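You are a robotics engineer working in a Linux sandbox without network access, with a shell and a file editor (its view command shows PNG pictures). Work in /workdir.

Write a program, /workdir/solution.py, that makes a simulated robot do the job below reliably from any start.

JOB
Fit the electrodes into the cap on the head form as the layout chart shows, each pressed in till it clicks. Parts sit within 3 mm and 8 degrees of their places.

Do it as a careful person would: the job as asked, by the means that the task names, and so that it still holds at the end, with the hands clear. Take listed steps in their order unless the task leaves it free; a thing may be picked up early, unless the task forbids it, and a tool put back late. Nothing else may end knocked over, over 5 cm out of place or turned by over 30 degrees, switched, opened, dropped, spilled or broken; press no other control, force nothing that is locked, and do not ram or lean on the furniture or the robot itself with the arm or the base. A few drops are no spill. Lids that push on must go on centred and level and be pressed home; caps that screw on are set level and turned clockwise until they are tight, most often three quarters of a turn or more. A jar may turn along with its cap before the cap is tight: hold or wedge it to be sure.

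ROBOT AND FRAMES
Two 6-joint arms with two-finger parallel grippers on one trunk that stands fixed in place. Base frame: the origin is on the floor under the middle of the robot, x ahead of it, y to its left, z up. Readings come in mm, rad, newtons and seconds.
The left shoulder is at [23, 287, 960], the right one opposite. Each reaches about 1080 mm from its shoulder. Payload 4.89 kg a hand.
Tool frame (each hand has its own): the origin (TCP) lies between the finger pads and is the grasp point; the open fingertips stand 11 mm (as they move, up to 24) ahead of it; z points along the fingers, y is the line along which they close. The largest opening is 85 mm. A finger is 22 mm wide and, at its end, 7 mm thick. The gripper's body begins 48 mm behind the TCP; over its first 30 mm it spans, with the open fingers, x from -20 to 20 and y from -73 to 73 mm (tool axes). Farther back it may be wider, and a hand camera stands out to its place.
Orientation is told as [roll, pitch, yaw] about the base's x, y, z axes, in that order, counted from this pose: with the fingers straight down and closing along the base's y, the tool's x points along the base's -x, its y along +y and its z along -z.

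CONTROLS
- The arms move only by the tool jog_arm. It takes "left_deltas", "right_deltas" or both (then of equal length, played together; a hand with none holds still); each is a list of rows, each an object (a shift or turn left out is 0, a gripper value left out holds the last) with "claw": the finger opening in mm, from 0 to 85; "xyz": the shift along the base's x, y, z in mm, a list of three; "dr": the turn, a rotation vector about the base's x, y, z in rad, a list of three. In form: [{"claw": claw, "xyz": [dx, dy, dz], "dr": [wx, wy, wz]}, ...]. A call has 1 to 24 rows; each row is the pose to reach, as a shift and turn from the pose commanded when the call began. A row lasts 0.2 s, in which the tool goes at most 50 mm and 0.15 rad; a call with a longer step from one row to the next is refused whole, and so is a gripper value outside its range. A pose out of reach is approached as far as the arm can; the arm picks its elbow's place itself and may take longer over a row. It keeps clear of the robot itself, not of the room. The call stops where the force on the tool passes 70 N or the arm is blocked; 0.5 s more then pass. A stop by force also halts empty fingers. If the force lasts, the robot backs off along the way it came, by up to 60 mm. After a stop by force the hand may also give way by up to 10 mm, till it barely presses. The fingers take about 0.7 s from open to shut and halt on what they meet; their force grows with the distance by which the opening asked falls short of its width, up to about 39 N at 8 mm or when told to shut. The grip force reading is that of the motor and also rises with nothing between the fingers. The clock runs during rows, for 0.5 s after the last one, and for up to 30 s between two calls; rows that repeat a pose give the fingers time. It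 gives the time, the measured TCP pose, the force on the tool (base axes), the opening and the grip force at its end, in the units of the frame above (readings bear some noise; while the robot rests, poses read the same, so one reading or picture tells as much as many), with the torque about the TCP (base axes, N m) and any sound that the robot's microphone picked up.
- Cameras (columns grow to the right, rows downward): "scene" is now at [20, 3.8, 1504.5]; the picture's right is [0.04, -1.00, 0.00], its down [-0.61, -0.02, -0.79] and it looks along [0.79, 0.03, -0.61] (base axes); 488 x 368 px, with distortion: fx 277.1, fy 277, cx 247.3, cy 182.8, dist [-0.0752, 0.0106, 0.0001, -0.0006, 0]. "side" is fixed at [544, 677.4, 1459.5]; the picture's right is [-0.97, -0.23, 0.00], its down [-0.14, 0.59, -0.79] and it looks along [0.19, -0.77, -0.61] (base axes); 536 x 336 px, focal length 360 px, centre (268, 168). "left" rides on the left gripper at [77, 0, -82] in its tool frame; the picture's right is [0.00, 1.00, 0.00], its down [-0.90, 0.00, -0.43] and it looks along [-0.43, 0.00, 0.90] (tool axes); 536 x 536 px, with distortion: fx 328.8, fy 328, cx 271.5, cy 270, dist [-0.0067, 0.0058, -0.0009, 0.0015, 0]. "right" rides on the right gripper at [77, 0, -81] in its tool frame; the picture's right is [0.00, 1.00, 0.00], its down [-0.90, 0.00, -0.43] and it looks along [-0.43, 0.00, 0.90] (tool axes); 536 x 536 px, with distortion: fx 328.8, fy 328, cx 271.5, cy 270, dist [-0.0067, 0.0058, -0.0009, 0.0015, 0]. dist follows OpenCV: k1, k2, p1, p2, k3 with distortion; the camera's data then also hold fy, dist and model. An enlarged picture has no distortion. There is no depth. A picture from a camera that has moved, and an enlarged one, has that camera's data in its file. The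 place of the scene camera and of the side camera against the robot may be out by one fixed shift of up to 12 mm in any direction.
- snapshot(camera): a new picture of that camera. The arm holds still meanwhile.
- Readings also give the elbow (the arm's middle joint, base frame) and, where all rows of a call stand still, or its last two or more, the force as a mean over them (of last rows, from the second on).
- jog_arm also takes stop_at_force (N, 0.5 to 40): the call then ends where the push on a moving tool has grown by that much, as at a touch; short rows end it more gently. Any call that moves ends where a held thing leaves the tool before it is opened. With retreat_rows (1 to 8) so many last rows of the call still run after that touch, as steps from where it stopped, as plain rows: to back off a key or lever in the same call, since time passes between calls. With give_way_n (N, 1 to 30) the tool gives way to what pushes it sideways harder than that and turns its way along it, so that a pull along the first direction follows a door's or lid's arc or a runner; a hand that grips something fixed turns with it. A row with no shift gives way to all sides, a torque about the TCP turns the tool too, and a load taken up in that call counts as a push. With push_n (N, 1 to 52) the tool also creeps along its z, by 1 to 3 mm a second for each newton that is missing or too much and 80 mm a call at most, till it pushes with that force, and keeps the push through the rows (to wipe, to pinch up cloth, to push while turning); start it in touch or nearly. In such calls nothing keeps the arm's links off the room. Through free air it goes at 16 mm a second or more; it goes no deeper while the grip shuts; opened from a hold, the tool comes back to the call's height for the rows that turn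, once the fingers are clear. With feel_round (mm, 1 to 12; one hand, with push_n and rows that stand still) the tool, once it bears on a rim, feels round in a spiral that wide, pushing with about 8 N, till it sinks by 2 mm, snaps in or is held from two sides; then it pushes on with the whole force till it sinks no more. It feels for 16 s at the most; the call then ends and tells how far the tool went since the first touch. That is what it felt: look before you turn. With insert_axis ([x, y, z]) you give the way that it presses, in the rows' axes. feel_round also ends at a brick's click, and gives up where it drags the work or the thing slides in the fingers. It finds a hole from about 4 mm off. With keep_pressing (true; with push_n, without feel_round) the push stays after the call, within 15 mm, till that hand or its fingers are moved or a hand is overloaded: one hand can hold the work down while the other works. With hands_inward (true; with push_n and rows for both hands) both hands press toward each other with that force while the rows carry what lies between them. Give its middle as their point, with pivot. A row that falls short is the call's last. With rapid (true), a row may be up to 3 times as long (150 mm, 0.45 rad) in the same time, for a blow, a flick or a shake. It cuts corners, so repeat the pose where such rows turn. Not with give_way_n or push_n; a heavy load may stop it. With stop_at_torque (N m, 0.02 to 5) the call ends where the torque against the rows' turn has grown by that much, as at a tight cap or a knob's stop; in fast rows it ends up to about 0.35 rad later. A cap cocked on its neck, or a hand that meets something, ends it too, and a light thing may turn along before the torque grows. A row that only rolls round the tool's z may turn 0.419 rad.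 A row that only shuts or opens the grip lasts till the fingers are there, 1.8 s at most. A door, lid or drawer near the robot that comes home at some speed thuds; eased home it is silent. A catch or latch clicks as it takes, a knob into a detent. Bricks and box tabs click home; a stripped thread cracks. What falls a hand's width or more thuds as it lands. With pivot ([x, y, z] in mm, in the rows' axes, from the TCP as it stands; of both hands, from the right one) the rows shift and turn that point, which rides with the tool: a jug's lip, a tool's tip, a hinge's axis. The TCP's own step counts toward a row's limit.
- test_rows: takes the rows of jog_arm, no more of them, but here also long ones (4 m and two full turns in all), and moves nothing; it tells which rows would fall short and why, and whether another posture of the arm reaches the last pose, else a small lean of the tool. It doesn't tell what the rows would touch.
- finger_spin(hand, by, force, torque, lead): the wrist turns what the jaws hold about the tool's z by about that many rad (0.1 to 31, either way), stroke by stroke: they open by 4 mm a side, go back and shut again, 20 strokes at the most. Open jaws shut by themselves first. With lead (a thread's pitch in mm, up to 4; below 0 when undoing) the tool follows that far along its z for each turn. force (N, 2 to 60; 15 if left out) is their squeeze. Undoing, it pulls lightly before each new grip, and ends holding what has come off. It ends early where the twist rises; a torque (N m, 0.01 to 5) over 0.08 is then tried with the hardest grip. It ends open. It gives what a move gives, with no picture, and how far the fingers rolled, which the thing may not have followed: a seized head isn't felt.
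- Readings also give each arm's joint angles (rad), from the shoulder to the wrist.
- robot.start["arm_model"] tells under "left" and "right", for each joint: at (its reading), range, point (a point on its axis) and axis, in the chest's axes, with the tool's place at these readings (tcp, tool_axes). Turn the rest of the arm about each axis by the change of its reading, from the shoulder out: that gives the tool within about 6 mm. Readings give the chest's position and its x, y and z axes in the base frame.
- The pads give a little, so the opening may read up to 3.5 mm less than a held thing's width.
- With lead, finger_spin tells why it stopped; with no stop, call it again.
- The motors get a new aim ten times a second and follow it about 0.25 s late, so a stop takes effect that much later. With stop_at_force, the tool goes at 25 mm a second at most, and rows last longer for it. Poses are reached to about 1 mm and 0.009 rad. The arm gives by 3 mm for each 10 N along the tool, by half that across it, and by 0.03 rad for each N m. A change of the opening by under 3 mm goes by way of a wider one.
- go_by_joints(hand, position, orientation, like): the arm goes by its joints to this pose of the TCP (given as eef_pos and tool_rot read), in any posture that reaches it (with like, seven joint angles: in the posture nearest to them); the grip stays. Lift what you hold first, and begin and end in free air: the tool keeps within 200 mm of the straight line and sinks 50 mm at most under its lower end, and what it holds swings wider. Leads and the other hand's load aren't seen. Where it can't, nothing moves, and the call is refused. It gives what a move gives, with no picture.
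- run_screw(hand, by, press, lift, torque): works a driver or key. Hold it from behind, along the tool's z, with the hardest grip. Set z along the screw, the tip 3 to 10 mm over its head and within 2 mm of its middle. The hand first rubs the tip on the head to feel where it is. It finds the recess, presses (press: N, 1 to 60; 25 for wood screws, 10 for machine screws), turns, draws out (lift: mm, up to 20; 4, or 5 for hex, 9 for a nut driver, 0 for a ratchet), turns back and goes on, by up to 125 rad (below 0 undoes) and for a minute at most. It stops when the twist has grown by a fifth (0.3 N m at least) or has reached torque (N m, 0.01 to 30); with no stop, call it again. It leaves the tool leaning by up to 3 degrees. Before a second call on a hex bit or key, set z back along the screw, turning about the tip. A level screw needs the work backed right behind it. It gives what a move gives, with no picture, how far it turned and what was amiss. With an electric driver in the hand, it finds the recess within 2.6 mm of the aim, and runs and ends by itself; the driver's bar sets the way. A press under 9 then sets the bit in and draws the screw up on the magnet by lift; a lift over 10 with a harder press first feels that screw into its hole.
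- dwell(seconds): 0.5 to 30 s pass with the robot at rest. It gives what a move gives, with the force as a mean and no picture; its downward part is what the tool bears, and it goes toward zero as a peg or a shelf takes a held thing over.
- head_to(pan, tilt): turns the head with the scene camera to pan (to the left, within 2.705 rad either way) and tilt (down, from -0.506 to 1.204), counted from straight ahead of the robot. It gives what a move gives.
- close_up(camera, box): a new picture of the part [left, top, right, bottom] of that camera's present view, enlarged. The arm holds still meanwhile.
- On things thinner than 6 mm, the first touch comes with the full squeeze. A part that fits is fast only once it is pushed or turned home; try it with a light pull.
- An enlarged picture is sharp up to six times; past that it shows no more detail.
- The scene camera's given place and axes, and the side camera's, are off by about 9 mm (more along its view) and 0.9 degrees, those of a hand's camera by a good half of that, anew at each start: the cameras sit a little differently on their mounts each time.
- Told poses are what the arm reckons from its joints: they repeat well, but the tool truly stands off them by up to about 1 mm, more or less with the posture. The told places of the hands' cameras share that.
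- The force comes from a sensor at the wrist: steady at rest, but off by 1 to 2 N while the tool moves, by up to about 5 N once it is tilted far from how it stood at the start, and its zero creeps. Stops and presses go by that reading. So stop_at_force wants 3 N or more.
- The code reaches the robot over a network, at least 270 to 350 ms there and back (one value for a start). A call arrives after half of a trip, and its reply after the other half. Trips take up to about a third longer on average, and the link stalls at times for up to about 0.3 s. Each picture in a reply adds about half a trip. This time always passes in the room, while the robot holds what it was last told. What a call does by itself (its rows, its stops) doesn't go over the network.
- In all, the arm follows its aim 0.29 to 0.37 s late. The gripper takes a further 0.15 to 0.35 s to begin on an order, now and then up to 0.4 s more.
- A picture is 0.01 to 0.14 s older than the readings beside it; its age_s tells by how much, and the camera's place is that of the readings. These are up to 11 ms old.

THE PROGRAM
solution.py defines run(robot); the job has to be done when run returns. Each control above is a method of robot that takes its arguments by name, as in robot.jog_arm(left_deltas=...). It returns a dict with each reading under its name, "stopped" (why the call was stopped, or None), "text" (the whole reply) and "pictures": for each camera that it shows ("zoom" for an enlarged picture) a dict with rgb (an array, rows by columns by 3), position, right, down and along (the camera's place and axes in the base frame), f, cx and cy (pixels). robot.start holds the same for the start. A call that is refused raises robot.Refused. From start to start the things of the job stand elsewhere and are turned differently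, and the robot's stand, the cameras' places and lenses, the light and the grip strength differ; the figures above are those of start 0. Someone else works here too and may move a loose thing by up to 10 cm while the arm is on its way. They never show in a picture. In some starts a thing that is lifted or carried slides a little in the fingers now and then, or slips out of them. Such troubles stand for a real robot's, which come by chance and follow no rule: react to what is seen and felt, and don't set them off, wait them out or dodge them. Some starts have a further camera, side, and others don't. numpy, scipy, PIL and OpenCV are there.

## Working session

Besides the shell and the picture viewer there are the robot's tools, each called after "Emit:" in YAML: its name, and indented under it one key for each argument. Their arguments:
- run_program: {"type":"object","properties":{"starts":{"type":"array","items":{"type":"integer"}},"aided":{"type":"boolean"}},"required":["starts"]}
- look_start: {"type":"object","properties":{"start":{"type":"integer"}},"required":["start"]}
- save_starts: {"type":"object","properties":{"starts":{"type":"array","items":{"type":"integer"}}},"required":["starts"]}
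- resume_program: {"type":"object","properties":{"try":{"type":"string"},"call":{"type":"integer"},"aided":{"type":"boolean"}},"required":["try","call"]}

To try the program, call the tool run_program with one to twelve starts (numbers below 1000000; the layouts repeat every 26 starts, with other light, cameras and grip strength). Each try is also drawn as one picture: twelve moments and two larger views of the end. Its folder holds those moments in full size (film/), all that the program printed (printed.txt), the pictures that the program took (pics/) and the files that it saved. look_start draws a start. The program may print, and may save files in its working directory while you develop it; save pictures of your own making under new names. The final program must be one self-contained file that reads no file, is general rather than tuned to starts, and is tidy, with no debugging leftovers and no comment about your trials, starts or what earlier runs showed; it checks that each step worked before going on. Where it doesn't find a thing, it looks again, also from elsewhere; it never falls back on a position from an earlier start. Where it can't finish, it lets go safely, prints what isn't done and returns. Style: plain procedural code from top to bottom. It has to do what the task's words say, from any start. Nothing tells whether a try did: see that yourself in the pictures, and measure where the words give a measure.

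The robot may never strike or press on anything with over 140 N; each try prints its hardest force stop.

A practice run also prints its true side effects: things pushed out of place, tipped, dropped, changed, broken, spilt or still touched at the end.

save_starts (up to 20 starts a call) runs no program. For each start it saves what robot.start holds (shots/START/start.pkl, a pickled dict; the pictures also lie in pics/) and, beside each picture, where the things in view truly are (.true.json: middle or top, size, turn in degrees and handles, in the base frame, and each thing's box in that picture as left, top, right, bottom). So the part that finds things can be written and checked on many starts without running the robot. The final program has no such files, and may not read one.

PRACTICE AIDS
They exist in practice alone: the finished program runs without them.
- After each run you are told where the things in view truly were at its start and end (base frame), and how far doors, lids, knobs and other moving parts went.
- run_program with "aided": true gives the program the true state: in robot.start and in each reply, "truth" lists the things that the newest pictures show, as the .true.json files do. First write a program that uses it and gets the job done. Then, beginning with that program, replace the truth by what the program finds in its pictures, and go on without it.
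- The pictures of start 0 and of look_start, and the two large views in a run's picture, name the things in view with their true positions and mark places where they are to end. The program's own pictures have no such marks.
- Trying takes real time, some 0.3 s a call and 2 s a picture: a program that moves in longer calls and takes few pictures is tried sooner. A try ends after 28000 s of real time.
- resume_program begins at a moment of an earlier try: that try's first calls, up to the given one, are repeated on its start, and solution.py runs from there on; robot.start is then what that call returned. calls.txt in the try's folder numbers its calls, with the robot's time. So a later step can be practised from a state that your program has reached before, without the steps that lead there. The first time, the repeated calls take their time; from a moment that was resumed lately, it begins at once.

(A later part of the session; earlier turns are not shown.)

```bash
cd /workdir && cat src/b_see.py
```

```text
# ---------------------------------------------------------------- pictures
# A view is a picture without distortion, with its camera's pose, focal length and centre.

def project(view, points):
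    local = to_local(view["pose"], points)
    return view["centre"] + view["f"] * local[..., :2] / np.maximum(local[..., 2:], 1.0)


def pixel_rays(view, pixels):
    flat = (pixels - view["centre"]) / view["f"]
    return unit(np.concatenate([flat, np.ones_like(flat[..., :1])], -1) @ view["pose"][1].T)


def at_height(view, pixels, height):
    rays, origin = pixel_rays(view, pixels), view["pose"][0]
    return origin + rays * (height - origin[2:]) / np.minimum(rays[..., 2:], -1e-3)


def pixels_per_mm(view, point):
    return view["f"] / max(to_local(view["pose"], point)[2], 1.0)


def sample(image, pixels, outside=0.0):
    return map_coordinates(image.astype(np.float32), [pixels[..., 1], pixels[..., 0]],
                           order=1, cval=outside)


def colour_masks(image):
    hue, saturation, value = cv2.split(cv2.cvtColor(cv2.GaussianBlur(image, (0, 0), 0.7),
                                                    cv2.COLOR_RGB2HSV))
    hue = (hue + 60) % 360 - 60
    vivid = saturation * value > 0.05
    return {name: vivid & (hue > low) & (hue <= high) & (saturation > least) & (saturation <= most)
            for name, (low, high, least, most) in {**COLOURS, "wood": WOOD}.items()}


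def mounted(told, mount):
    return to_base(told, mount[:3]), told[1] @ turn(mount[3:])


def hand_camera(world, hand):
    """The pose that a hand's camera has now."""
    tool = world["pose"][hand]
    return mounted((to_base(tool, CAMERA_PLACE), tool[1] @ CAMERA_AXES), world["mount"][hand])


def make_view(world, camera, picture):
    image = picture["rgb"].astype(np.float32) / 255
    if picture.get("dist") is not None:
        lens = np.array([[picture["f"], 0, picture["cx"]], [0, picture["f"], picture["cy"]], [0, 0, 1]])
        real = lens.copy()
        real[1, 1] = picture.get("fy", picture["f"])
        image = cv2.undistort(image, real, np.array(picture["dist"], float), None, lens)
    axes = np.array([picture["right"], picture["down"], picture["along"]], float).T
    told = np.array(picture["position"], float), Rotation.from_matrix(axes).as_matrix()
    return {"camera": camera, "image": image * world["gain"][camera], "told": told,
            "pose": mounted(told, world["mount"][camera]), "f": picture["f"],
            "centre": np.array([picture["cx"], picture["cy"]], float)}


def table_points(world, reach, step):
    """A grid on the table top round the head form."""
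    steps = np.arange(-reach, reach + 1, step)
    points = to_base(world["head"], np.stack(np.meshgrid(steps, steps, [-HEAD_HEIGHT]), -1).reshape(-1, 3))
    return points[(norm(points[:, :2] - world["head"][0][:2]) <= reach)
                  & (head_distance(world, points + 12 * UP) > 8) & (chart_distance(world, points) > 0)]


def balance(world, view):
    """Set a camera's colour gains so that the wood round the head form has its usual tint."""
    pixels = project(view, table_points(world, 300, 10))
    colours = np.stack([sample(view["image"][..., channel], pixels) for channel in range(3)], -1)
    hue, saturation, value = cv2.cvtColor(colours[None], cv2.COLOR_RGB2HSV)[0].T
    wood = (hue > 8) & (hue < 60) & (saturation > 0.15) & (value > 0.25) & (value < 0.97)
    if wood.sum() > 60:
        wood &= saturation > 0.75 * np.percentile(saturation[wood], 75)
        tint = np.median(colours[wood] / colours[wood][:, 1:2], 0)
        gain = (WOOD_TINT / tint).astype(np.float32)
        world["gain"][view["camera"]] = world["gain"][view["camera"]] * gain
        view["image"] = view["image"] * gain


def look(world, camera, target=None, radius=None):
    """Take a picture; with a target, an enlarged one of the given radius round it."""
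    if target is None:
        view = make_view(world, camera, world["robot"].snapshot(camera=camera)["pictures"][camera])
        if world["head"] is not None:
            balance(world, view)
        world["wide"][camera] = view
    else:
        wide = dict(world["wide"][camera])
        if camera in SIDE:
            wide["pose"] = hand_camera(world, camera)
        size = np.array(wide["image"].shape[1::-1])
        half = np.clip(radius * pixels_per_mm(wide, target), size[1] / 12, size[1] / 2) * size / size[1]
        middle = np.clip(project(wide, target), half, size - half)
        box = [int(round(edge)) for edge in np.r_[middle - half, middle + half]]
        picture = world["robot"].close_up(camera=camera, box=box)["pictures"]["zoom"]
        view = make_view(world, camera, picture)
    if camera in SIDE:
        rotation = view["told"][1] @ CAMERA_AXES.T
        world["pose"][camera] = view["told"][0] - rotation @ CAMERA_PLACE, rotation
    view["grey"] = view["image"].mean(2)
    view["masks"] = colour_masks(view["image"])
    return view


def blobs(view):
    """The coloured patches in a view, as (colour, middle pixel, area in pixels)."""
    found = []
    for colour in COLOURS:
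        mask = cv2.morphologyEx(view["masks"][colour].astype(np.uint8), cv2.MORPH_OPEN, np.ones((3, 3)))
        _, _, stats, middles = cv2.connectedComponentsWithStats(mask)
        found += [(colour, middle, area) for middle, area in zip(middles[1:], stats[1:, 4])]
    return found


def find_edges(image, pixels, normals, reach):
    """Where the image falls most steeply along each normal, and by how much."""
    steps = np.arange(-reach - 1, reach + 1.01, 0.25)
    profile = sample(image, pixels[:, None] + normals[:, None] * steps[:, None], np.nan)
    fall, steps = np.nan_to_num(profile[:, :-8] - profile[:, 8:]), steps[4:-4]
    peak, height = fall.argmax(1), fall.max(1)
    weight = np.maximum(fall - 0.6 * height[:, None], 0) * (abs(steps - steps[peak, None]) < 2)
    offset = weight @ steps / np.maximum(weight.sum(1), 1e-9)
    inside = (peak > 0) & (peak < len(steps) - 1)
    return pixels + normals * offset[:, None], height * inside


def sight_margin(world, eyes, targets, balls=()):
    """By how much straight lines pass the head form, the chart and any further spheres."""
    eyes, targets = np.atleast_2d(eyes, targets)
    points = targets + (eyes - targets) * np.linspace(0.0, 1.0, 40)[:, None, None]
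    margin = np.minimum(head_distance(world, points), chart_distance(world, points)).min(0)
    for centre, radius in holder_balls(world) + list(balls):
        margin = np.minimum(margin, norm(np.cross(centre - eyes, unit(targets - eyes))) - radius - 3)
    return margin


def viewpoints(world, hand, target, distances, max_slant):
    """Reachable, clear postures whose camera looks down at a target; with costs and camera places."""
    slants = [slant for slant in (0.2, 0.4, 0.6, 0.8, 1.0) if slant <= max_slant]
    sights = np.vstack([-UP] + [np.sin(slant) * round_about(UP, 12) - np.cos(slant) * UP
                                for slant in slants])
    eyes, rotations = [], []
    for ray in (unit(np.array([-0.15, 0, 1])), unit(np.array([-0.45, 0, 1]))):
        for spin in np.arange(-4, 4) * np.pi / 4:
            level = turn(spin * UP) @ FINGERS_DOWN
            for distance in distances:
                eyes.append(target - distance * sights)
                rotations.append(turn_between(level @ ray, sights) @ level)
    eyes, rotations = np.vstack(eyes), np.vstack(rotations)
    postures = to_postures(hand, eyes - rotations @ CAMERA_PLACE, rotations)
    usable = np.isfinite(strain(postures))
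    if usable.any():
        usable[usable] = np.minimum(*clearance(world, hand, postures[usable], OPEN)) > 25
    return postures[usable], strain(postures[usable]), eyes[usable]


def go_and_see(world, hand, targets, distances, facing=UP, earlier=()):
    """Bring a hand's camera squarely before some points, but well away from its earlier places."""
    middle = np.atleast_2d(targets).mean(0)
    if not take_turn(world, hand):
        return False
    postures, costs, eyes = viewpoints(world, hand, middle, distances, 1.0)
    if not len(postures):
        return False
    spin = to_postures(hand, *world["pose"][hand])[0, 5]
    costs += 8 * np.arccos(np.clip(unit(eyes - middle) @ facing, -1, 1)) + norm(eyes - middle) / 100
    costs += 0.3 * abs(postures[:, 5] - spin)
    margin = np.min([sight_margin(world, eyes, target) for target in np.atleast_2d(targets)], 0)
    costs += 2 * np.clip(10 - margin, 0, 20)
    for eye in earlier:
        costs += 80 * np.maximum(unit(eyes - middle) @ unit(eye - middle) - 0.85, 0)
    return any(travel(world, hand, postures[index]) for index in np.argsort(costs)[:3])


def hands_for(world, point):
    """The calibrated hands, the one that is nearer to a point first."""
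    return sorted(world["head_for"], key=lambda hand: norm(point - shoulder(hand)))


# ---------------------------------------------------------------- the head form

def level_pose(position, yaw):
    return np.array(position, float), turn(yaw * UP)


def yaw_of(pose):
    return np.arctan2(pose[1][1, 0], pose[1][0, 0])


def match_head(view, head, reach):
    """Draw the head form at a pose, and find the shift at which the drawing fits the picture."""
    ring = round_about(UP, 16)
    ball = np.vstack([ring * np.cos(angle) + UP * np.sin(angle) for angle in np.linspace(-1.4, 1.4, 11)])
    shapes = [(FACE[0] + ball * FACE[1] * 0.92, 0.6), (CAP[0] + ball[80:] * CAP[1], 0.15)]
    eye = to_local(head, view["pose"][0])
    for site in np.argsort(-norm(HOLDERS - eye)):
        top, normal = HOLDERS[site], NORMALS[site]
        ring, facing = round_about(normal, 16), unit(eye - top) @ normal
        rim = top + RIM_RADIUS * ring
        if facing > -0.3:
            shapes.append((np.vstack([rim, rim - HOLDER_LENGTH * normal]), 0.5))
        if facing > 0:
            shapes += [(rim, 0.75), (top - CHAMFER * normal + BORE_RADIUS * ring, 0.2)]
    shapes = [(project(view, to_base(head, points)), shade) for points, shade in shapes]
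    pixels = np.vstack([outline for outline, _ in shapes])
    size = np.array(view["grey"].shape[::-1])
    low = np.maximum(np.floor(pixels.min(0)), 0).astype(int)
    high = np.minimum(np.ceil(pixels.max(0)), size).astype(int)
    if (high - low).min() < 0.6 * np.ptp(pixels, axis=0).min():
        return -1.0, np.zeros(2)
    drawing = np.zeros((high - low)[::-1] * 2, np.float32)
    for outline, shade in shapes:
        corners = np.rint(((outline - low) * 2 + 0.5) * 16).astype(np.int32)
        cv2.fillConvexPoly(drawing, cv2.convexHull(corners), shade, cv2.LINE_8, 4)
    mask = cv2.resize(np.float32(drawing > 0), None, fx=0.5, fy=0.5, interpolation=cv2.INTER_AREA) > 0.9
    drawing = cv2.resize(np.where(drawing > 0, drawing, np.float32(0.45)), None, fx=0.5, fy=0.5,
                         interpolation=cv2.INTER_AREA)
    scale = pixels_per_mm(view, head[0])
    pad = int(reach * scale) + 1
    window = np.pad(view["grey"], pad, mode="edge")[low[1]:high[1] + 2 * pad, low[0]:high[0] + 2 * pad]
    window, drawing = (cv2.GaussianBlur(image, (0, 0), max(1.2 * scale, 0.7))
                       - cv2.GaussianBlur(image, (0, 0), 12 * scale) for image in (window, drawing))
    window += np.random.default_rng(0).normal(0, 0.01, window.shape).astype(np.float32)
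    scores = cv2.matchTemplate(window, drawing, cv2.TM_CCOEFF_NORMED, mask=np.float32(mask))
    _, score, _, best = cv2.minMaxLoc(np.nan_to_num(scores, posinf=-1, neginf=-1))
    return score, np.array(best, float) - pad


def search_head(view, guesses, reach):
    """Match each guessed pose, and give the (score, pose) that result, the best first."""
    results = []
    for head in guesses:
        score, offset = match_head(view, head, reach)
        results.append((score, (at_height(view, project(view, head[0]) + offset, head[0][2]), head[1])))
    return sorted(results, key=lambda result: -result[0])


def fit_holders(view, head):
    """Fit the head's pose to the edges of the holders' rims and bores; with the share that fits."""
    eye = to_local(head, view["pose"][0])
    points, outward, signs = [], [], []
    for top, normal in zip(HOLDERS, NORMALS):
        if unit(eye - top) @ normal > 0.45:
            ring = round_about(normal, 32)
            far = ring[ring @ unit(eye - top) < 0.05]
            points += [top + RIM_RADIUS * far, top - CHAMFER * normal + BORE_RADIUS * ring]
            outward += [np.cross(normal, far), np.cross(normal, ring)]
            signs += [1] * len(far) + [-1] * len(ring)
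    if not points:
        return head, 0.0
    points, tangents = np.vstack(points), np.vstack(outward) * np.array(signs)[:, None]
    grey, scale = cv2.GaussianBlur(view["grey"], (0, 0), 0.8), pixels_per_mm(view, head[0])

    def moved(change):
        return head[0] + change[:3], turn(change[3:] / 60) @ head[1]

    def misfit(change):
        return ((project(view, to_base(moved(change), points[good])) - edges[good]) * normals[good]).sum(1)

    change = np.zeros(6)
    for reach in (3, 2, 1.5, 1, 0.6):
        pixels = project(view, to_base(moved(change), points))
        along = unit(project(view, to_base(moved(change), points + 0.1 * tangents)) - pixels)
        normals = np.c_[-along[:, 1], along[:, 0]]
        edges, strength = find_edges(grey, pixels, normals, max(reach * scale, 2.0))
        good = strength > 0.25 * np.percentile(strength, 80)
        if good.sum() < 20:
            return head, 0.0
        change = least_squares(lambda x: np.r_[misfit(x), 0.1 * x], change, loss="cauchy", f_scale=0.5).x
    shown = sample(np.ones_like(grey), pixels) > 0
    return moved(change), (abs(misfit(change)) < max(0.2 * scale, 0.5)).sum() / max(shown.sum(), 1)


def find_head(world):
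    """Find the head form with the scene camera, turning it to either side if need be."""
    height = NOMINAL_TABLE + HEAD_HEIGHT
    for aim in (None, (0.0, 0.7), (0.6, 0.7), (-0.6, 0.7)):
        if aim:
            world["robot"].head_to(pan=aim[0], tilt=aim[1])
        guesses = [level_pose((x, y, height), np.arctan2(y, x) + yaw) for x in range(500, 1200, 160)
                   for y in range(-560, 561, 160) for yaw in (-0.9, -0.45, 0, 0.45, 0.9)]
        matches, tried = search_head(look(world, "scene"), guesses, 90), []
        for _, (place, _) in matches:
            if len(tried) == 4 or any(norm(place - other) < 120 for other in tried):
                continue
            tried.append(place)
            view = look(world, "scene", place - 70 * UP, 160)
            facing = np.arctan2(place[1], place[0])
            guesses = [level_pose(place, facing + yaw) for yaw in np.arange(-1.4, 1.41, 0.07)]
            score, head = search_head(view, guesses, 60)[0]
            note("scene head", score, head[0], yaw_of(head))
            if score > 0.4:
                world["head"] = head
                return True
    return False


def calibrate(world, hand):
    """Look at the cap from several sides, and solve for the camera's mount and the head's pose."""
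< truncated lines 305-343 >
... - holders for told, points in seen]
        return np.r_[np.ravel(errors), values[:6] * [0.1, 0.1, 0.1, 30, 30, 30]]

    result = least_squares(misfit, np.r_[np.zeros(6), world["head"][0], yaw_of(world["head"])], x_scale="jac")
    note("mount", hand, result.x[:3], result.x[3:6] * 100, result.x[6:], np.sqrt(np.mean(result.fun ** 2)))
    if np.sqrt(np.mean(result.fun ** 2)) > 1.0:
        return False
    world["mount"][hand] = result.x[:6]
    world["head"] = world["head_for"][hand] = level_pose(result.x[6:9], result.x[9])
    world["table"] = result.x[8] - HEAD_HEIGHT
    return True


# ---------------------------------------------------------------- the chart

def chart_axes(yaws):
    return turn(np.multiply.outer(yaws, UP)) @ turn((CHART_LEAN - np.pi / 2) * LEFT)


def find_chart(world, view):
    """The chart's pose that puts its discs on coloured patches and the gaps between them on paper."""
    coloured = np.any([view["masks"][colour] for colour in COLOURS], 0)
    coloured = cv2.morphologyEx(coloured.astype(np.uint8), cv2.MORPH_CLOSE, np.ones((3, 3)))
    spots = (DISCS[:, None] + 14 * round_about(UP, 6)).reshape(-1, 3)
    gaps = np.array([(row, col, 0) for row in np.arange(-2.5, 3) for col in np.arange(-2.5, 3)])
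    gaps = gaps * np.r_[CHART_PITCH, 0]
    not_paper = coloured | view["masks"]["wood"]
    axes = chart_axes(yaw_of(world["head"]) + np.arange(-0.9, 0.91, 0.05))
    patches = [pixel for _, pixel, area in blobs(view) if area > 0.15 * (40 * view["f"] / 1300) ** 2]
    best = (0.0, None)
    for pixel in patches:
        for disc in DISCS:
            anchor = at_height(view, pixel, world["table"] + CHART_HEIGHT + disc[0] * np.cos(CHART_LEAN))
            if norm(anchor - world["head"][0]) < 650:
                origins = anchor - axes @ disc
                on, off = (project(view, origins[:, None] + points @ axes.transpose(0, 2, 1))
                           for points in (spots, gaps))
                scores = sample(coloured, on).sum(1) / 6 - sample(not_paper, off).sum(1)
                if scores.max() > best[0]:
                    best = scores.max(), (origins[scores.argmax()], axes[scores.argmax()])
    return best


def refine_chart(view, chart):
    """Shift and turn the chart on the table till its discs cover the coloured patches best."""
    coloured = np.float32(np.any([view["masks"][colour] for colour in COLOURS], 0))
    coloured = cv2.GaussianBlur(coloured, (0, 0), 1.5 * pixels_per_mm(view, chart[0]))
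    inside, outside = ((DISCS[:, None] + radius * round_about(UP, 16)).reshape(-1, 3) for radius in (17, 23))

    def moved(change):
        return chart[0] + np.r_[change[:2], 0], turn(change[2] / 100 * UP) @ chart[1]

    def mismatch(change):
        on, off = (sample(coloured, project(view, to_base(moved(change), ring))) for ring in (inside, outside))
        return off.sum() - on.sum()

    simplex = np.vstack([np.zeros(3), 6 * np.eye(3)])
    return moved(minimize(mismatch, simplex[0], method="Nelder-Mead",
                          options={"initial_simplex": simplex, "xatol": 0.2, "fatol": 0.05}).x)


def read_discs(world, view):
    """Note the colour of each disc that shows plainly; None for a white one, which stays empty."""
    chart = world["chart"]
    paper = np.percentile(sample(view["grey"], project(view, to_base(chart, DISCS + [0, 23.5, 0]))), 75)
    in_sight = sight_margin(world, view["pose"][0], to_base(chart, DISCS + 20 * UP)) > 12
    for site in np.flatnonzero(in_sight):
        rim = project(view, to_base(chart, DISCS[site] + 16 * round_about(UP, 24)))
        letters = project(view, to_base(chart, DISCS[site] + np.mgrid[-6:7, -10:11, 0:1].reshape(3, -1).T))
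        shares = {colour: sample(view["masks"][colour], rim).mean() for colour in COLOURS}
        colour = max(shares, key=shares.get)
        ground = np.percentile(sample(view["grey"], rim), 30)
        ink = np.percentile(sample(view["grey"], letters), 8)
        if shares[colour] > 0.6:
            world["layout"][site] = colour
        elif sum(shares.values()) < 0.1 and ground > 0.7 * paper and 0 < ink < 0.7 * ground:
            world["layout"][site] = None


def place_chart(world):
    """Find roughly where the chart stands, so that the arms can keep clear of it."""
    for aim in (None, (0.3, 0.6), (-0.3, 0.6), (0.8, 0.6)):
        if aim:
            world["robot"].head_to(pan=aim[0], tilt=aim[1])
        score, chart = find_chart(world, look(world, "scene"))
        guess = chart[0] if score > 3 else to_base(world["head"], np.array([250.0, 100.0, -90.0]))
        view = look(world, "scene", guess, 220 if score > 3 else 400)
        score, chart = find_chart(world, view)
        if score > 4:
            world["chart"] = refine_chart(view, chart)
            note("chart", score, world["chart"][0], to_local(world["head"], world["chart"][0]))
            return True
    return False


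def read_chart(world):
    """Read every disc of the chart with a hand's camera, from several sides if need be."""
    earlier = []
    for hand in (hands_for(world, world["chart"][0]) * 6)[:6]:
        unread = [site for site in range(len(SITES)) if site not in world["layout"]]
        discs = to_base(world["chart"], DISCS[unread] + 20 * UP)
        if go_and_see(world, hand, discs, (330, 420, 520), world["chart"][1][:, 2], earlier):
            wide = look(world, hand)
            view = look(world, hand, world["chart"][0], 190)
            score, chart = find_chart(world, view)
            if score > 4:
                world["chart"] = refine_chart(view, chart)
                read_discs(world, view)
                scan_table(world, wide)
                note("chart", score, world["chart"][0], to_local(world["head"], world["chart"][0]), len(world["layout"]))
            if len(world["layout"]) == len(SITES):
                return True
            earlier.append(view["pose"][0])
    return False


# ---------------------------------------------------------------- the table and the electrodes

def open_pixels(world, view):
    """Where a hand's camera sees past the head form, the chart and its own fingers to the table."""
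    hand, (rows, columns) = view["camera"], view["grey"].shape
    grid = np.stack(np.meshgrid(np.linspace(0, columns, 2 * 60 + 1)[1::2],
                                np.linspace(0, rows, 2 * 60 + 1)[1::2]), -1).reshape(-1, 2)
    points = at_height(view, grid - 0.5, world["table"] + 18)
    fingers = [(to_base(world["pose"][hand], sphere[:3]), sphere[3])
               for sphere in tool_spheres(world["opening"][hand]) if sphere[2] > -70]
    margin = sight_margin(world, view["pose"][0], points, fingers)
    margin = np.minimum(margin, 650 - norm(points - view["pose"][0]))
    return cv2.resize(np.float32(np.clip(margin, -20, 20)).reshape(60, 60), (columns, rows)) > 1


def map_table(world, view, clear):
    """Mark as free each cell through which bare wood is seen, at the height of the racks."""
    wood = cv2.morphologyEx(np.uint8(view["masks"]["wood"] & clear), cv2.MORPH_OPEN, np.ones((3, 3)))
    _, labels, stats, middles = cv2.connectedComponentsWithStats(1 - wood)
    ranges = to_local(view["pose"], at_height(view, middles, world["table"]))[:, 2]
    small = stats[:, 4] * (ranges / view["f"]) ** 2 < 900
    small &= ~np.isin(np.arange(len(small)), np.r_[labels[[0, -1]].ravel(), labels[:, [0, -1]].ravel()])
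    cells = np.moveaxis(np.indices(MAP_SHAPE), 0, -1) * MAP_CELL + MAP_CORNER
    cells = np.dstack([cells, np.full(MAP_SHAPE, world["table"] + RACK_HEIGHT)])
    world["free"] |= sample((wood > 0) | small[labels], project(view, cells)) > 0.99
    world["free"] |= (abs(to_local(world["head"], cells)[..., :2]) < FOOT_PLATE + 14).all(-1)
    world["room"] = np.maximum(distance_transform_edt(world["free"]) - 0.5, 0) * MAP_CELL


def scan_table(world, view):
    """Bring the map and the list of loose electrodes up to date with a hand camera's view."""
    clear = open_pixels(world, view)
    map_table(world, view, clear)
    depth = distance_transform_edt(np.pad(clear, 1))[1:-1, 1:-1]

    def plainly_seen(point, margin):
        return sample(depth, project(view, point[None]))[0] > margin * pixels_per_mm(view, point)

    seen = []
    for colour, pixel, area in blobs(view):
        centre = at_height(view, pixel, world["table"] + 17)
        size = area / pixels_per_mm(view, centre) ** 2
        nearby = map_cells(centre + np.vstack([radius * round_about(UP, 12) for radius in (25, 60)]))
        if 90 < size < 900 and plainly_seen(centre, 2) and world["free"][nearby].mean() > 0.2:
            seen.append({"colour": colour, "centre": centre, "axis": UP})
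    world["loose"] = seen + [one for one in world["loose"] if not plainly_seen(one["centre"], 12)
                             and all(norm(one["centre"] - new["centre"]) > 18 for new in seen)]
    world["unseen"] = [point for point in world["unseen"] if not plainly_seen(point + 17 * UP, 12)]


def search_table(world):
    """Look at the part of the table that is nearest to the head form and not yet seen."""
    points = np.array(world["unseen"])
    nearest = points[norm(points - world["head"][0]).argmin()]
    target = points[norm(points - nearest) < 160].mean(0) / 2 + nearest / 2 + 17 * UP
    for hand in hands_for(world, target):
        if go_and_see(world, hand, [target, nearest + 17 * UP], (340, 420)):
            scan_table(world, look(world, hand))
            break
    world["unseen"] = [point for point in world["unseen"] if norm(point - nearest) > 30]
    note("search", to_local(world["head"], target)[:2], len(world["unseen"]), "".join(sorted(one["colour"][0] for one in world["loose"])))


def sight(view, colour, near):
    """A view with the patch of a colour that is nearest to a point, and its outline; or None."""
    scale = pixels_per_mm(view, near)
    mask = cv2.morphologyEx(np.uint8(view["masks"][colour]), cv2.MORPH_OPEN, np.ones((3, 3)))
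    _, labels, stats, middles = cv2.connectedComponentsWithStats(mask)
    distances = np.where(stats[:, 4] > 60 * scale ** 2, norm(middles - project(view, near)) / scale, np.inf)
    distances[0] = np.inf
    if distances.min() > 18:
        return None
    core = labels == distances.argmin()
    away = distance_transform_edt(~core) / scale
    image = cv2.GaussianBlur(view["image"], (0, 0), 1.0)
    tint = image / (image.sum(2, keepdims=True) + 0.02)
    around = (away > 3) & (away < 5)
    likeness = tint @ (np.median(tint[core], 0) - np.median(tint[around], 0))
    shaded = (away < 3) & (likeness > 0.25 * np.median(likeness[core]) + 0.75 * np.percentile(likeness[around], 92))
    labels = cv2.connectedComponents(cv2.morphologyEx(np.uint8(core | shaded), cv2.MORPH_OPEN, np.ones((5, 5))))[1]
    patch = labels == np.bincount(labels[core]).argmax()
    return {**view, "patch": patch, "outline": (np.argwhere(patch)[:, ::-1] @ DIRECTIONS.T).max(0) + 0.3}


def outline_errors(seen, centre, axis):
    """How far, in mm, an electrode at some pose would reach past an outline in each direction."""
    ring = round_about(axis, 40)
    points = np.vstack([centre + along * axis + radius * ring for along, radius in BODY_PROFILE])
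    return ((project(seen, points) @ DIRECTIONS.T).max(0) - seen["outline"]) / pixels_per_mm(seen, centre)


def fit_pose(sightings, centre, axis, level=False):
    """The misfit, centre and axis that match some outlines best; if level, at the same height and tilt."""
    freedom = np.array([1, 1, 0, 0, 0, 0.1] if level else [1, 1, 1, 0.1, 0.1, 0.1])

    def pose(change):
        return centre + (change * freedom)[:3], turn((change * freedom)[3:]) @ axis

    def errors(change):
        return np.concatenate([change / 300] + [outline_errors(seen, *pose(change)) for seen in sightings])

    result = least_squares(errors, np.zeros(6), loss="soft_l1", f_scale=0.1, max_nfev=60)
    return np.minimum(abs(result.fun[6:]), 1).mean(), *pose(result.x)


def pin_evidence(seen, centre, axis):
    """How much a view tells for the pin being at the lower end of an axis, and not at the upper."""
    toward = unit(seen["pose"][0] - centre)
    if abs(axis @ toward) > 0.55:
        facing = np.sign(axis @ toward)
        face = centre + facing * BODY_HALF * axis + 2.5 * round_about(axis, 8)
        return facing * (2 * sample(seen["patch"], project(seen, face)).mean() - 1)
    contrasts = []
    for way in (-axis, axis):
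        points = (centre + np.linspace(14.5, 17, 4)[:, None, None] * way
                  + np.linspace(-7, 7, 29)[:, None] * unit(np.cross(axis, toward)))
        profile = np.stack([sample(seen["image"][..., channel], project(seen, points)).mean(0)
                            for channel in range(3)], -1)
        contrasts.append(norm(profile[2:] - profile[:-2]).sum() / max(profile.mean(), 0.01))
    return (contrasts[0] - contrasts[1]) / max(sum(contrasts), 0.01)


def middle_of(seen, height):
    return at_height(seen, 2 * seen["outline"] @ DIRECTIONS / len(DIRECTIONS), height)


def measure_standing(world, seen):
    """The centre and axis of an electrode that plainly stands on the table; else None."""
    error, centre, axis = fit_pose([seen], middle_of(seen, world["table"] + rest_height(UP)), UP, True)
    note("standing", error, centre, pin_evidence(seen, centre, axis))
    return (centre, axis) if error < 0.2 and pin_evidence(seen, centre, axis) > 0 else None


def measure_anyhow(world, sightings):
    """The centre and axis of an electrode that rests in any way, from two views; or None."""
    start = middle_of(sightings[0], world["table"] + 15)
    error, centre, axis = min((fit_pose(sightings, start, axis) for axis in (UP, *round_about(UP, 8)[:4])),
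                              key=lambda fit: fit[0])
    note("anyhow", error, centre - world["table"] * UP, axis, [round(float(pin_evidence(seen, centre, axis)), 2) for seen in sightings])
    if sum(pin_evidence(seen, centre, axis) for seen in sightings) < 0:
        axis = -axis
    if abs(axis[2]) > 0.96:
        axis = np.sign(axis[2]) * UP
    elif abs(axis[2]) < 0.2:
        axis = unit(axis * [1, 1, 0])
    if centre[2] < world["table"] + rest_height(axis) + 3:
        centre = middle_of(sightings[0], world["table"] + rest_height(axis))
        _, centre, axis = fit_pose(sightings[:1], centre, axis, True)
    return (centre, axis) if error < 0.6 else None


def measure_slide(world, hand):
    """How far the held electrode has slid across the line of sight, in the tool's frame."""
    held, tool = world["held"][hand], world["pose"][hand]
    centre = to_base(tool, held["centre"])
    seen = sight(look(world, hand, centre, 35), held["colour"], centre)
    if seen is None:
        return np.zeros(3)
    errors = outline_errors(seen, centre, tool[1] @ held["axis"])
    upper, lower = (np.median(errors[side * DIRECTIONS[:, 1] > 0.9]) for side in (-1, 1))
    note("slide", upper, -lower)
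    return np.median([0, upper, -lower]) * unit(np.cross(held["centre"] - CAMERA_PLACE, LEFT))
```

```bash
cd /workdir && cat src/c_plan.py
```

```text
# ---------------------------------------------------------------- planning
# A grip is an electrode's centre and axis in the tool's frame, with the fingers' opening before it.

def grip_at(tilt, centre, cost, opening=OPEN):
    return {"centre": np.array(centre, float), "axis": np.array([np.sin(tilt), 0, -np.cos(tilt)]),
            "cost": cost, "opening": opening}


def top_grip(degrees, cover, opening=OPEN, lean=0.0):
    """A grip from the top: the electrode is tilted along the pads, leans across them and is covered by so much."""
    tilt = np.radians(degrees)
    axis = np.array([np.sin(tilt), 0, -np.cos(tilt)])
    through = np.array([-6 * np.clip(2 * tilt, -1, 1), 0, PAD_TIP - 5])
    pad_reach = PAD_HALF_WIDTH * abs(np.sin(tilt)) + PAD_TIP * np.cos(tilt)
    centre = through - axis * (pad_reach - cover + BODY_HALF + through @ axis)
    grip = grip_at(tilt, centre, 1.5 * abs(tilt) + 0.2 * (14 - cover) + 10 * abs(lean), opening)
    return {**grip, "axis": turn(lean * AHEAD) @ axis}


FITTING_GRIPS = [top_grip(tilt, cover) for tilt in (0, 15, -15, 30, -30, 45, -45, 55, 63) for cover in (14, 10)]
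ROUGH_GRIPS = [top_grip(tilt, cover, WIDE_OPEN) for tilt in (0, 15, -15, 28, -28, 40, -40, 50, -48, 58, 65)
               for cover in (15, 13)]
ROUGH_GRIPS += [top_grip(tilt, 11, WIDE_OPEN, lean) for tilt in (0, 15, -15, 30, -30, 45, -45) for lean in (-0.24, 0.24)]
RAISING_GRIPS = [grip_at(np.pi / 3, (4.0, 0, 20.8), 2.0), grip_at(np.pi / 3, (5.0, 0, 22.5), 3.0)]
LAYING_GRIPS = [grip_at(np.pi / 2, (0, 0, 19.0), 0.0), grip_at(-np.pi / 2, (0, 0, 19.0), 0.0),
                grip_at(-2 * np.pi / 3, (-3.0, 0, 24.3), 2.0)]
SHUT_FINGERS = grip_at(0.0, (0, 0, PAD_TIP + BODY_HALF), 0.0)


def seat(head, site):
    """The centre and axis of an electrode that is home in a holder."""
    return to_base(head, HOLDERS[site] + BODY_HALF * NORMALS[site]), head[1] @ NORMALS[site]


def way_in(position, rotation, normal=None):
    """Three positions of the tool that lead down to the table, or along a holder's normal."""
    if normal is None:
        above = position + np.interp(-rotation[..., 2:, 2], (0.55, 0.7), (5, 18)) * UP
        return np.stack([above - 45 * rotation[..., 2], above, position], -2)
    return np.stack([position + lift * normal for lift in (32, 15, 0)], -2)


def way_costs(world, hand, ways, rotations, opening, site=None, place=None):
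    """The cost of each way in; infinite where the arm can't reach or would touch something."""
    postures = to_postures(hand, ways.reshape(-1, 3), np.repeat(rotations, 3, 0))
    costs = strain(postures).reshape(-1, 3).max(1)
    usable = np.isfinite(costs)
    if usable.any():
        things, table = (gaps.reshape(-1, 3).min(1) for gaps in clearance(
            world, hand, postures[np.repeat(usable, 3)], opening, None, site, place))
        costs[usable] += np.where((things > 0.5) & (table > 0), 3 * np.exp(-np.maximum(things, 0) / 4), np.inf)
    return costs


def approaches(world, hand, grips, centre, axis, site=None):
    """For each grip, the cost and the tool's rotation of the best way in to an electrode's pose."""
    sideways = round_about(axis, 120 if world["thorough"] else 36)
    frames = np.stack([np.cross(sideways, axis), sideways, np.broadcast_to(axis, sideways.shape)], 2)
    axes = np.array([grip["axis"] for grip in grips])
    across = unit(np.cross(LEFT, axes))
    rotations = frames @ np.stack([across, np.cross(axes, across), axes], 1)[:, None]
    positions = np.array([centre - turned @ grip["centre"] for turned, grip in zip(rotations, grips)])
    ways = way_in(positions, rotations, None if site is None else axis)
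    costs = way_costs(world, hand, ways, rotations.reshape(-1, 3, 3), grips[0]["opening"], site, centre)
    costs = costs.reshape(len(grips), -1)
    return costs.min(1), rotations[np.arange(len(grips)), costs.argmin(1)]


def open_sites(world, colour=None):
    """The holders still to be filled. The far ones come first, so that no hand reaches over a full one."""
    sites = [site for site, wanted in world["layout"].items()
             if wanted and site not in world["fitted"] and colour in (None, wanted)]
    return sorted(sites, key=lambda site: -seat(world["head"], site)[0][0])


def holder_costs(world, colour):
    """For each hand and open holder of a colour, the cost of going there with each fitting grip."""
    return {(hand, site): 5 * rank + approaches(world, hand, FITTING_GRIPS, *seat(head, site), site)[0]
            for hand, head in world["head_for"].items() for rank, site in enumerate(open_sites(world, colour))}


def cheapest(plans):
    return min((plan for plan in plans if np.isfinite(plan["cost"])), key=lambda plan: plan["cost"], default=None)


def plan_fitting(world, centre, axis, to_holders):
    """The best way to take a standing electrode straight to a holder, or None."""
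    picks = {hand: approaches(world, hand, FITTING_GRIPS, centre, axis) for hand in world["head_for"]}
    return cheapest({"cost": pick + fit + grip["cost"] + 0.4 * (hand != world["active"]), "hand": hand,
                     "grip": grip, "rotation": rotation, "site": site}
                    for (hand, site), fits in to_holders.items()
                    for grip, pick, rotation, fit in zip(FITTING_GRIPS, *picks[hand], fits))


def free_spots(world, near):
    """Places on the table with room for an electrode and the hand, the best first."""
    spots = table_points(world, 500, 45)
    headroom = np.minimum(head_distance(world, spots + 130 * UP), chart_distance(world, spots))
    room = np.min([world["room"][map_cells(spots)], headroom - 35]
                  + [norm(spots[:, :2] - one["centre"][:2]) - 15 for one in world["loose"]], 0)
    costs = (norm(spots - near) + 2 * norm(spots[:, :2] - [600, 0])
             - 6 * np.minimum(room, 80) - 4 * np.minimum(headroom, 180))
    return spots[room > 35][np.argsort(costs[room > 35])][:25]


def can_go_on(world, centre, axis, to_holders):
    """Whether an electrode that is set down so can be stood up or, if it stands, be fitted."""
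    if axis[2] < 0.5:
        return any(np.isfinite(approaches(world, hand, RAISING_GRIPS, centre, axis)[0]).any()
                   for hand in world["head_for"])
    return to_holders is None or plan_fitting(world, centre, axis, to_holders) is not None


def plan_transfer(world, centre, axis, grips, new_axes, height, to_holders=None):
    """A way to set an electrode down on a free spot, from where it can go on; or None."""
    picks = [{"cost": cost + grip["cost"], "hand": hand, "grip": grip, "rotation": rotation}
             for hand in world["head_for"]
             for grip, cost, rotation in zip(grips, *approaches(world, hand, grips, centre, axis))
             if np.isfinite(cost)]
    for spot in free_spots(world, centre) + height * UP if picks else []:
        plan = cheapest({**pick, "rest": (spot, new_axis), "cost": pick["cost"]
                         + approaches(world, pick["hand"], [pick["grip"]], spot, new_axis)[0][0]}
                        for new_axis in new_axes if can_go_on(world, spot, new_axis, to_holders)
                        for pick in picks)
        if plan:
            return plan
    return None


def shut_in(world, centre):
    """Whether a full cap would bar or narrow the arms' way to an electrode, lying or else standing."""
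    full = {**world, "fitted": [site for site, colour in world["layout"].items() if colour]}
    for grips, height in ((ROUGH_GRIPS[::2], BODY_RADIUS), (FITTING_GRIPS[::2], rest_height(UP))):
        place = np.r_[centre[:2], world["table"] + height]
        now, later = (min(approaches(state, hand, grips, place, UP)[0].min() for hand in world["head_for"])
                      for state in (world, full))
        if np.isfinite(now):
            return later > now + 0.5
    return False


def plan_move(world, one, to_holders):
    """What to do with an electrode: fit it, stand it up, lay it handily or just get it into the open."""
    centre, axis = one["centre"], one["axis"]
    plan = plan_fitting(world, centre, axis, to_holders) if axis[2] > 0.5 else None
    if axis[2] > -0.5 and (plan is None or shut_in(world, centre)):
        grips = FITTING_GRIPS + RAISING_GRIPS
        plan = plan_transfer(world, centre, axis, grips, [UP], rest_height(UP), to_holders) or plan
    if plan is None and axis[2] <= 0.5:
        plan = plan_transfer(world, centre, axis, LAYING_GRIPS, round_about(UP, 8), BODY_RADIUS)
    if plan is None and axis[2] < 0.96 and one["tries"]:
        plan = plan_transfer(world, centre, UP, ROUGH_GRIPS, [UP], rest_height(axis))
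    return plan


def choose_next(world, electrodes):
    """The electrode to handle next, the hand to look at it, and the costs of going to its holders.

    First come those that a full cap would shut in, and last those that have given trouble.
    Among equals it is the easiest one of the colour that is needed next.
    """
    ranks = [one["tries"] - 3 * shut_in(world, one["centre"]) for one in electrodes]
    electrodes = [one for one, rank in zip(electrodes, ranks) if rank == min(ranks)]
    colours = [one["colour"] for one in electrodes]
    colour = next(world["layout"][site] for site in open_sites(world) if world["layout"][site] in colours)
    to_holders = holder_costs(world, colour)
    alike = [one for one in electrodes if one["colour"] == colour]
    plans = [plan_fitting(world, one["centre"], UP, to_holders) for one in alike]
    index = np.argmin([plan["cost"] if plan else norm(one["centre"]) for one, plan in zip(alike, plans)])
    hand = plans[index]["hand"] if plans[index] else hands_for(world, alike[index]["centre"])[0]
    return alike[index], hand, to_holders
```

```bash
cd /workdir && cat src/d_act.py; cat src/dbg.py
```

```text
# ---------------------------------------------------------------- handling

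def force_on(world, hand):
    return np.array(world["reading"][f"{hand}_force"], float)


def holds(world, hand, grip):
    """Whether the shut fingers stand as far apart as an electrode in this grip would keep them."""
    return 14.0 < world["reading"][f"{hand}_grip_width"] < grip["opening"] - 9.5


def press(world, hand, direction, distance, force, zero):
    """Creep along a direction, yielding sideways, till a holder clicks or the push reaches a force."""
    clicks = world["clicks"]
    while distance > 0:
        load = force_on(world, hand) - zero
        push = -load @ direction
        note("press", distance, push, norm(load + push * direction))
        if push >= (min(force, 5) if world["clicks"] > clicks else force):
            break
        step = np.clip((force - push) * GIVE_ALONG, 1.0, 2.0)
        aside = 0.7 * GIVE_ACROSS * (load + push * direction)
        distance -= step
        if not shift(world, hand, step * direction + aside / max(norm(aside), 1)):
            break


def ease_off(world, hand, zero):
    """Let the arm relax, so that it doesn't spring aside when the fingers open."""
    for _ in range(4):
        load, along = force_on(world, hand) - zero, world["pose"][hand][1][:, 2]
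        if norm(load) < 2.0:
            break
        shift(world, hand, 0.8 * (GIVE_ACROSS * load + (GIVE_ALONG - GIVE_ACROSS) * (load @ along) * along))


def back_out(world, hand, normal=None):
    position, rotation = world["pose"][hand]
    far, middle, _ = way_in(position, rotation, normal)
    stops = ((position + middle) / 2, middle, (middle + far) / 2, far, far)
    return follow(world, hand, [(stop, rotation) for stop in stops])


def let_go(world, hand, grip, normal=None):
    """Open the fingers and leave by the way in."""
    set_fingers(world, hand, grip["opening"])
    world["held"][hand] = None
    back_out(world, hand, normal)


def go_before(world, hand, position, rotation, normal=None):
    """Travel to the far end of the way in to a pose."""
    return travel(world, hand, to_postures(hand, way_in(position, rotation, normal)[0], rotation)[0])


def forget_table(world):
    """Something has moved: all of the table may have to be looked at again, the foot plate too."""
    plate = to_base(world["head"], round_about(UP, 12) * [68, 60, 0] - HEAD_HEIGHT * UP)
    world["unseen"] = [*plate, *table_points(world, 650, 50)]


def inspect(world, hand, one):
    """Measure how an electrode rests, from above and if in doubt from a second side; or None."""
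    distances, tries = (210, 270, 340, 420), one["tries"]
    facing = unit(UP + 0.3 * min(tries, 1) * round_about(UP, 5)[2 * tries % 5])
    if not go_and_see(world, hand, one["centre"], distances, facing):
        return None
    scan_table(world, look(world, hand))
    alike = [new for new in world["loose"] if new["colour"] == one["colour"]]
    centre = min((new["centre"] for new in alike), key=lambda new: norm(new - one["centre"]), default=None)
    if centre is None or norm(centre - one["centre"]) > 30:
        forget_table(world)
        return None
    first = sight(look(world, hand, centre, 40), one["colour"], centre)
    pose = measure_standing(world, first) if first and not tries else None
    if first and not pose and go_and_see(world, hand, centre, distances, UP, [first["pose"][0]]):
        second = sight(look(world, hand, centre, 40), one["colour"], centre)
        pose = second and measure_anyhow(world, [first, second])
    return pose and {**one, "centre": pose[0], "axis": pose[1]}


def pick(world, one, plan):
    """Grip an electrode and lift it. False, with the fingers open and clear, if that fails."""
    hand, grip, rotation = plan["hand"], plan["grip"], plan["rotation"]
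    position = one["centre"] - rotation @ grip["centre"]
    if not take_turn(world, hand):
        return False
    if world["opening"][hand] != grip["opening"]:
        set_fingers(world, hand, grip["opening"])
    if not go_before(world, hand, position, rotation):
        return False
    view = look(world, hand, one["centre"], 55)
    scan_table(world, view)
    seen = sight(view, one["colour"], one["centre"])
    note("before", seen and outline_errors(seen, one["centre"], one["axis"])[::8])
    if seen is None or np.median(abs(outline_errors(seen, one["centre"], one["axis"]))) > 1.5:
        scan_table(world, look(world, hand))
        forget_table(world)
        return False
    way = way_in(position, rotation)
    if not np.isfinite(way_costs(world, hand, way, rotation[None], grip["opening"], None, one["centre"])[0]):
        return False
    if all(move_straight(world, hand, stop, rotation, step=step, stop_at_force=8)
           for stop, step in zip(way[1:], (5, 3))):
        tool = read_pose(world["reading"], hand)
        set_fingers(world, hand, 0)
        note("gripped", world["reading"][f"{hand}_grip_width"], force_on(world, hand), to_local(tool, one["centre"]) - grip["centre"])
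        if holds(world, hand, grip):
            world["loose"] = [other for other in world["loose"] if norm(other["centre"] - one["centre"]) > 15]
            world["held"][hand] = {**grip, "colour": one["colour"],
                                   "centre": to_local(tool, one["centre"]) * [1, 0, 1],
                                   "axis": unit(rotation @ grip["axis"] @ tool[1] * [1, 0, 1])}
            back_out(world, hand)
            return True
    let_go(world, hand, grip)
    return False


def bring(world, hand, centre, axis, site=None):
    """Carry the held electrode before a place. False if there is no way or it was lost on it."""
    held = world["held"][hand]
    costs, rotations = approaches(world, hand, [held], centre, axis, site)
    position = centre - rotations[0] @ held["centre"]
    return (np.isfinite(costs[0]) and go_before(world, hand, position, rotations[0], None if site is None else axis)
            and holds(world, hand, held))


def aligned(world, hand, centre, axis):
    """The tool's pose, turned as little as may be, that has the held electrode at a pose."""
    held, rotation = world["held"][hand], world["pose"][hand][1]
    rotation = turn_between(rotation @ held["axis"], axis) @ rotation
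    return centre - rotation @ held["centre"], rotation


def set_down(world, hand, centre, axis):
    """Lower the held electrode till it touches the table, and let go. True if it is down."""
    held = world["held"][hand]
    if not bring(world, hand, centre, axis):
        return False
    position, rotation = aligned(world, hand, centre, axis)
    if not move_straight(world, hand, position + 18 * UP, rotation, step=12, rest=2):
        back_out(world, hand)
        return False
    zero = force_on(world, hand)
    if move_straight(world, hand, position + 3 * UP, rotation, step=2, stop_at_force=4):
        press(world, hand, -UP, 6, 1.5, zero)
    ease_off(world, hand, zero)
    let_go(world, hand, held)
    world["loose"].append({"colour": held["colour"], "centre": centre, "axis": UP})
    return True


def insert(world, hand, site):
    """Press the held electrode into a holder till it clicks, and let go. False if it didn't click."""
    held, (centre, normal) = world["held"][hand], seat(world["head"], site)
    if not bring(world, hand, centre, normal, site):
        return False
    slide = measure_slide(world, hand)
    if norm(slide) > 0.7:
        held["centre"] = held["centre"] + slide
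    if norm(slide) > 4:
        return False
    position, rotation = aligned(world, hand, centre, normal)
    zero, clicks = force_on(world, hand), world["clicks"]
    if move_straight(world, hand, position + 9 * normal, rotation, step=3, stop_at_force=6):
        press(world, hand, -normal, 17, 16, zero)
    if world["clicks"] <= clicks and holds(world, hand, held):
        ease_off(world, hand, zero)
        follow(world, hand, [world["pose"][hand]] * 3, push_n=16, feel_round=5, insert_axis=(-normal).tolist())
        note("feel", world["reading"]["text"].split("head pan")[-1])
        world["pose"][hand] = read_pose(world["reading"], hand)
    note("short", (read_pose(world["reading"], hand)[0] - position) @ normal, world["clicks"] - clicks)
    if world["clicks"] <= clicks:
        back_out(world, hand, normal)
        return False
    ease_off(world, hand, zero + 4 * normal)
    let_go(world, hand, held, normal)
    world["fitted"].append(site)
    return True


def give_up_hold(world, hand):
    """Lower the held electrode till something is touched, and let go."""
    shift(world, hand, (world["table"] - world["pose"][hand][0][2]) * UP, step=5, stop_at_force=5)
    let_go(world, hand, world["held"][hand])


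def deliver(world, one, plan):
    """Take the held electrode where the plan says; failing that, back to where it came from."""
    hand, held = plan["hand"], world["held"][plan["hand"]]
    for attempt in range(5):
        if not holds(world, hand, held):
            note("LOST")
            world["held"][hand] = None
            set_fingers(world, hand, OPEN)
            forget_table(world)
            return False
        if attempt == 0:
            if insert(world, hand, plan["site"]) if "site" in plan else set_down(world, hand, *plan["rest"]):
                return True
        elif set_down(world, hand, one["centre"], plan["rotation"] @ plan["grip"]["axis"]):
            return False
    give_up_hold(world, hand)
    forget_table(world)
    return False


def handle(world, one, hand, to_holders):
    """Take one loose electrode a step further: into its holder, or to a better place."""
    one = inspect(world, hand, one)
    plan = one and plan_move(world, one, to_holders)
    note("PLAN", one and one["colour"], plan and (plan["hand"], round(np.degrees(np.arctan2(plan["grip"]["axis"][0], -plan["grip"]["axis"][2]))), plan["grip"]["opening"], round(float(plan["cost"]), 1), NAMES[plan["site"]] if "site" in plan else plan["rest"][0].round().tolist()))
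    return bool(plan) and pick(world, one, plan) and deliver(world, one, plan)


def press_home(world, site):
    """Press on a fitted electrode's top with shut fingers."""
    ways = [(*approaches(world, hand, [SHUT_FINGERS], *seat(head, site), site), hand)
            for hand, head in world["head_for"].items()]
    costs, rotations, hand = min(ways, key=lambda way: way[0][0])
    centre, normal = seat(world["head_for"][hand], site)
    position = centre - rotations[0] @ SHUT_FINGERS["centre"]
    if np.isfinite(costs[0]) and take_turn(world, hand) and go_before(world, hand, position, rotations[0], normal):
        set_fingers(world, hand, 0)
        zero = force_on(world, hand)
        move_straight(world, hand, position + 6 * normal, rotations[0], step=3, stop_at_force=5)
        press(world, hand, -normal, 14, 16, zero)
        back_out(world, hand, normal)
        set_fingers(world, hand, OPEN)


def check_cap(world):
    """Look at the cap, and strike off any holder that doesn't show its electrode."""
    hand = world["active"]
    if not go_and_see(world, hand, world["head"][0] + 45 * UP, (250, 320)):
        return
    look(world, hand)
    view = look(world, hand, world["head"][0], 120)
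    for site in list(world["fitted"]):
        centre, normal = seat(world["head"], site)
        spots = project(view, centre + 4 * normal + 5 * round_about(normal, 12))
        note("check", NAMES[site], sample(view["masks"][world["layout"][site]], spots).mean())
        if sample(view["masks"][world["layout"][site]], spots).mean() < 0.4:
            world["fitted"].remove(site)
            forget_table(world)


# ---------------------------------------------------------------- the job

def new_world(robot):
    cameras = ("scene", *SIDE)
    return {"robot": robot, "reading": robot.start, "clicks": 0, "active": "left", "thorough": False,
            "pose": {hand: read_pose(robot.start, hand) for hand in SIDE},
            "opening": dict.fromkeys(SIDE, 85.0), "held": dict.fromkeys(SIDE),
            "mount": {camera: np.zeros(6) for camera in cameras},
            "gain": {camera: np.ones(3, np.float32) for camera in cameras}, "wide": {},
            "table": NOMINAL_TABLE, "head": None, "head_for": {}, "chart": None,
            "free": np.zeros(MAP_SHAPE, bool), "room": np.zeros(MAP_SHAPE), "unseen": [],
            "layout": {}, "fitted": [], "loose": []}


def get_ready(world):
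    """Find the head form, calibrate the hands and read the chart. Tells what is amiss, if anything."""
    for hand in SIDE:
        park(world, hand)
        set_fingers(world, hand, OPEN)
    if not find_head(world):
        return "the head form was not found"
    if not place_chart(world):
        return "the layout chart was not found"
    for hand in ("right", "left") * 2:
        if hand not in world["head_for"]:
            calibrate(world, hand)
    if not world["head_for"]:
        return "no hand could measure the cap's holders"
    if not read_chart(world):
        return "the layout chart could not be read"
    return None


def fit_all(world):
    """Find all the electrodes that are still wanted, and handle them one by one."""
    failures, searched_again = [], False
    forget_table(world)
    for _ in range(250):
        if not open_sites(world):
            check_cap(world)
            if not open_sites(world):
                break
        wanted = [{**one, "tries": sum(norm(one["centre"] - place) < 20 for place in failures)}
                  for one in world["loose"] if open_sites(world, one["colour"])]
        missing = any(len(open_sites(world, colour)) > sum(one["colour"] == colour and one["tries"] < 2 for one in wanted)
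                      for colour in COLOURS)
        wanted = [one for one in wanted if one["tries"] < 5]
        if missing and world["unseen"]:
            search_table(world)
        elif wanted:
            one, hand, to_holders = choose_next(world, wanted)
            world["thorough"] = one["tries"] > 1
            if not handle(world, one, hand, to_holders):
                failures.append(one["centre"])
            world["thorough"] = False
        elif not searched_again:
            searched_again = True
            forget_table(world)
        else:
            break
    for site in world["fitted"][::-1]:
        if world["clicks"] < len(world["fitted"]):
            press_home(world, site)


def run(robot):
    world = new_world(robot)
    try:
        trouble = get_ready(world)
        if trouble is None:
            fit_all(world)
    except robot.Refused as refusal:
        trouble = f"the robot refused a call ({refusal})"
    for hand in SIDE:
        if world["held"][hand]:
            give_up_hold(world, hand)
        park(world, hand)
    if trouble:
        print(f"Not done: {trouble}.")
    for site in open_sites(world):
        print(f"Not done: no {world['layout'][site]} electrode is in {NAMES[site]}.")
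    silent = len(world["fitted"]) - world["clicks"]
    if silent > 0:
        print(f"Not sure: {silent} of the fitted electrodes were not heard to click.")
    elif not (trouble or open_sites(world)):
        print(f"All {len(world['fitted'])} electrodes are fitted and have clicked.")


# ---- development only
import pickle, time, traceback
LOG, NOTES = [], []
def note(*a):
    f=lambda x: np.array2string(np.asarray(x),precision=2,suppress_small=True,separator=',') if isinstance(x,(np.ndarray,float,np.floating)) else str(x)
    NOTES.append('%d '%len(LOG)+' '.join(f(x) for x in a))
class Recorder:
    def __init__(s,r): s.r=r; s.start=r.start; s.Refused=r.Refused; s.world=None
    def __getattr__(s,name):
        def f(**kw):
            r=getattr(s.r,name)(**kw)
            e={k:v for k,v in r.items() if k!='pictures'}; e['call']=name; e['args']=kw
            e['pics']={c:{**p,'rgb':None} for c,p in r.get('pictures',{}).items()}
            if s.world: e['world']=pickle.dumps({k:v for k,v in s.world.items() if k not in('robot','reading','wide','free','room')})
            LOG.append(e)
            if r.get('stopped') or r.get('heard') or 'out of reach' in r['text'] or 'leant' in r['text']: note('   >>',name,r.get('stopped'),r.get('heard'),[l for l in r['text'].split('\n') if 'out of reach' in l or 'leant' in l])
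            return r
        return f
_run,_new=run,new_world
def new_world(robot):
    robot.world=_new(robot); return robot.world
def run(robot):
    rec=Recorder(robot); t=time.time(); c=time.process_time()
    try: _run(rec)
    except Exception:
        note(traceback.format_exc()); raise
    finally:
        note('real',time.time()-t,'cpu',time.process_time()-c)
        pickle.dump(LOG,open('log.pkl','wb')); open('notes.txt','w').write('\n'.join(NOTES)+'\n')
        if rec.world: pickle.dump({k:v for k,v in rec.world.items() if k not in('robot','wide')},open('world.pkl','wb'))
```

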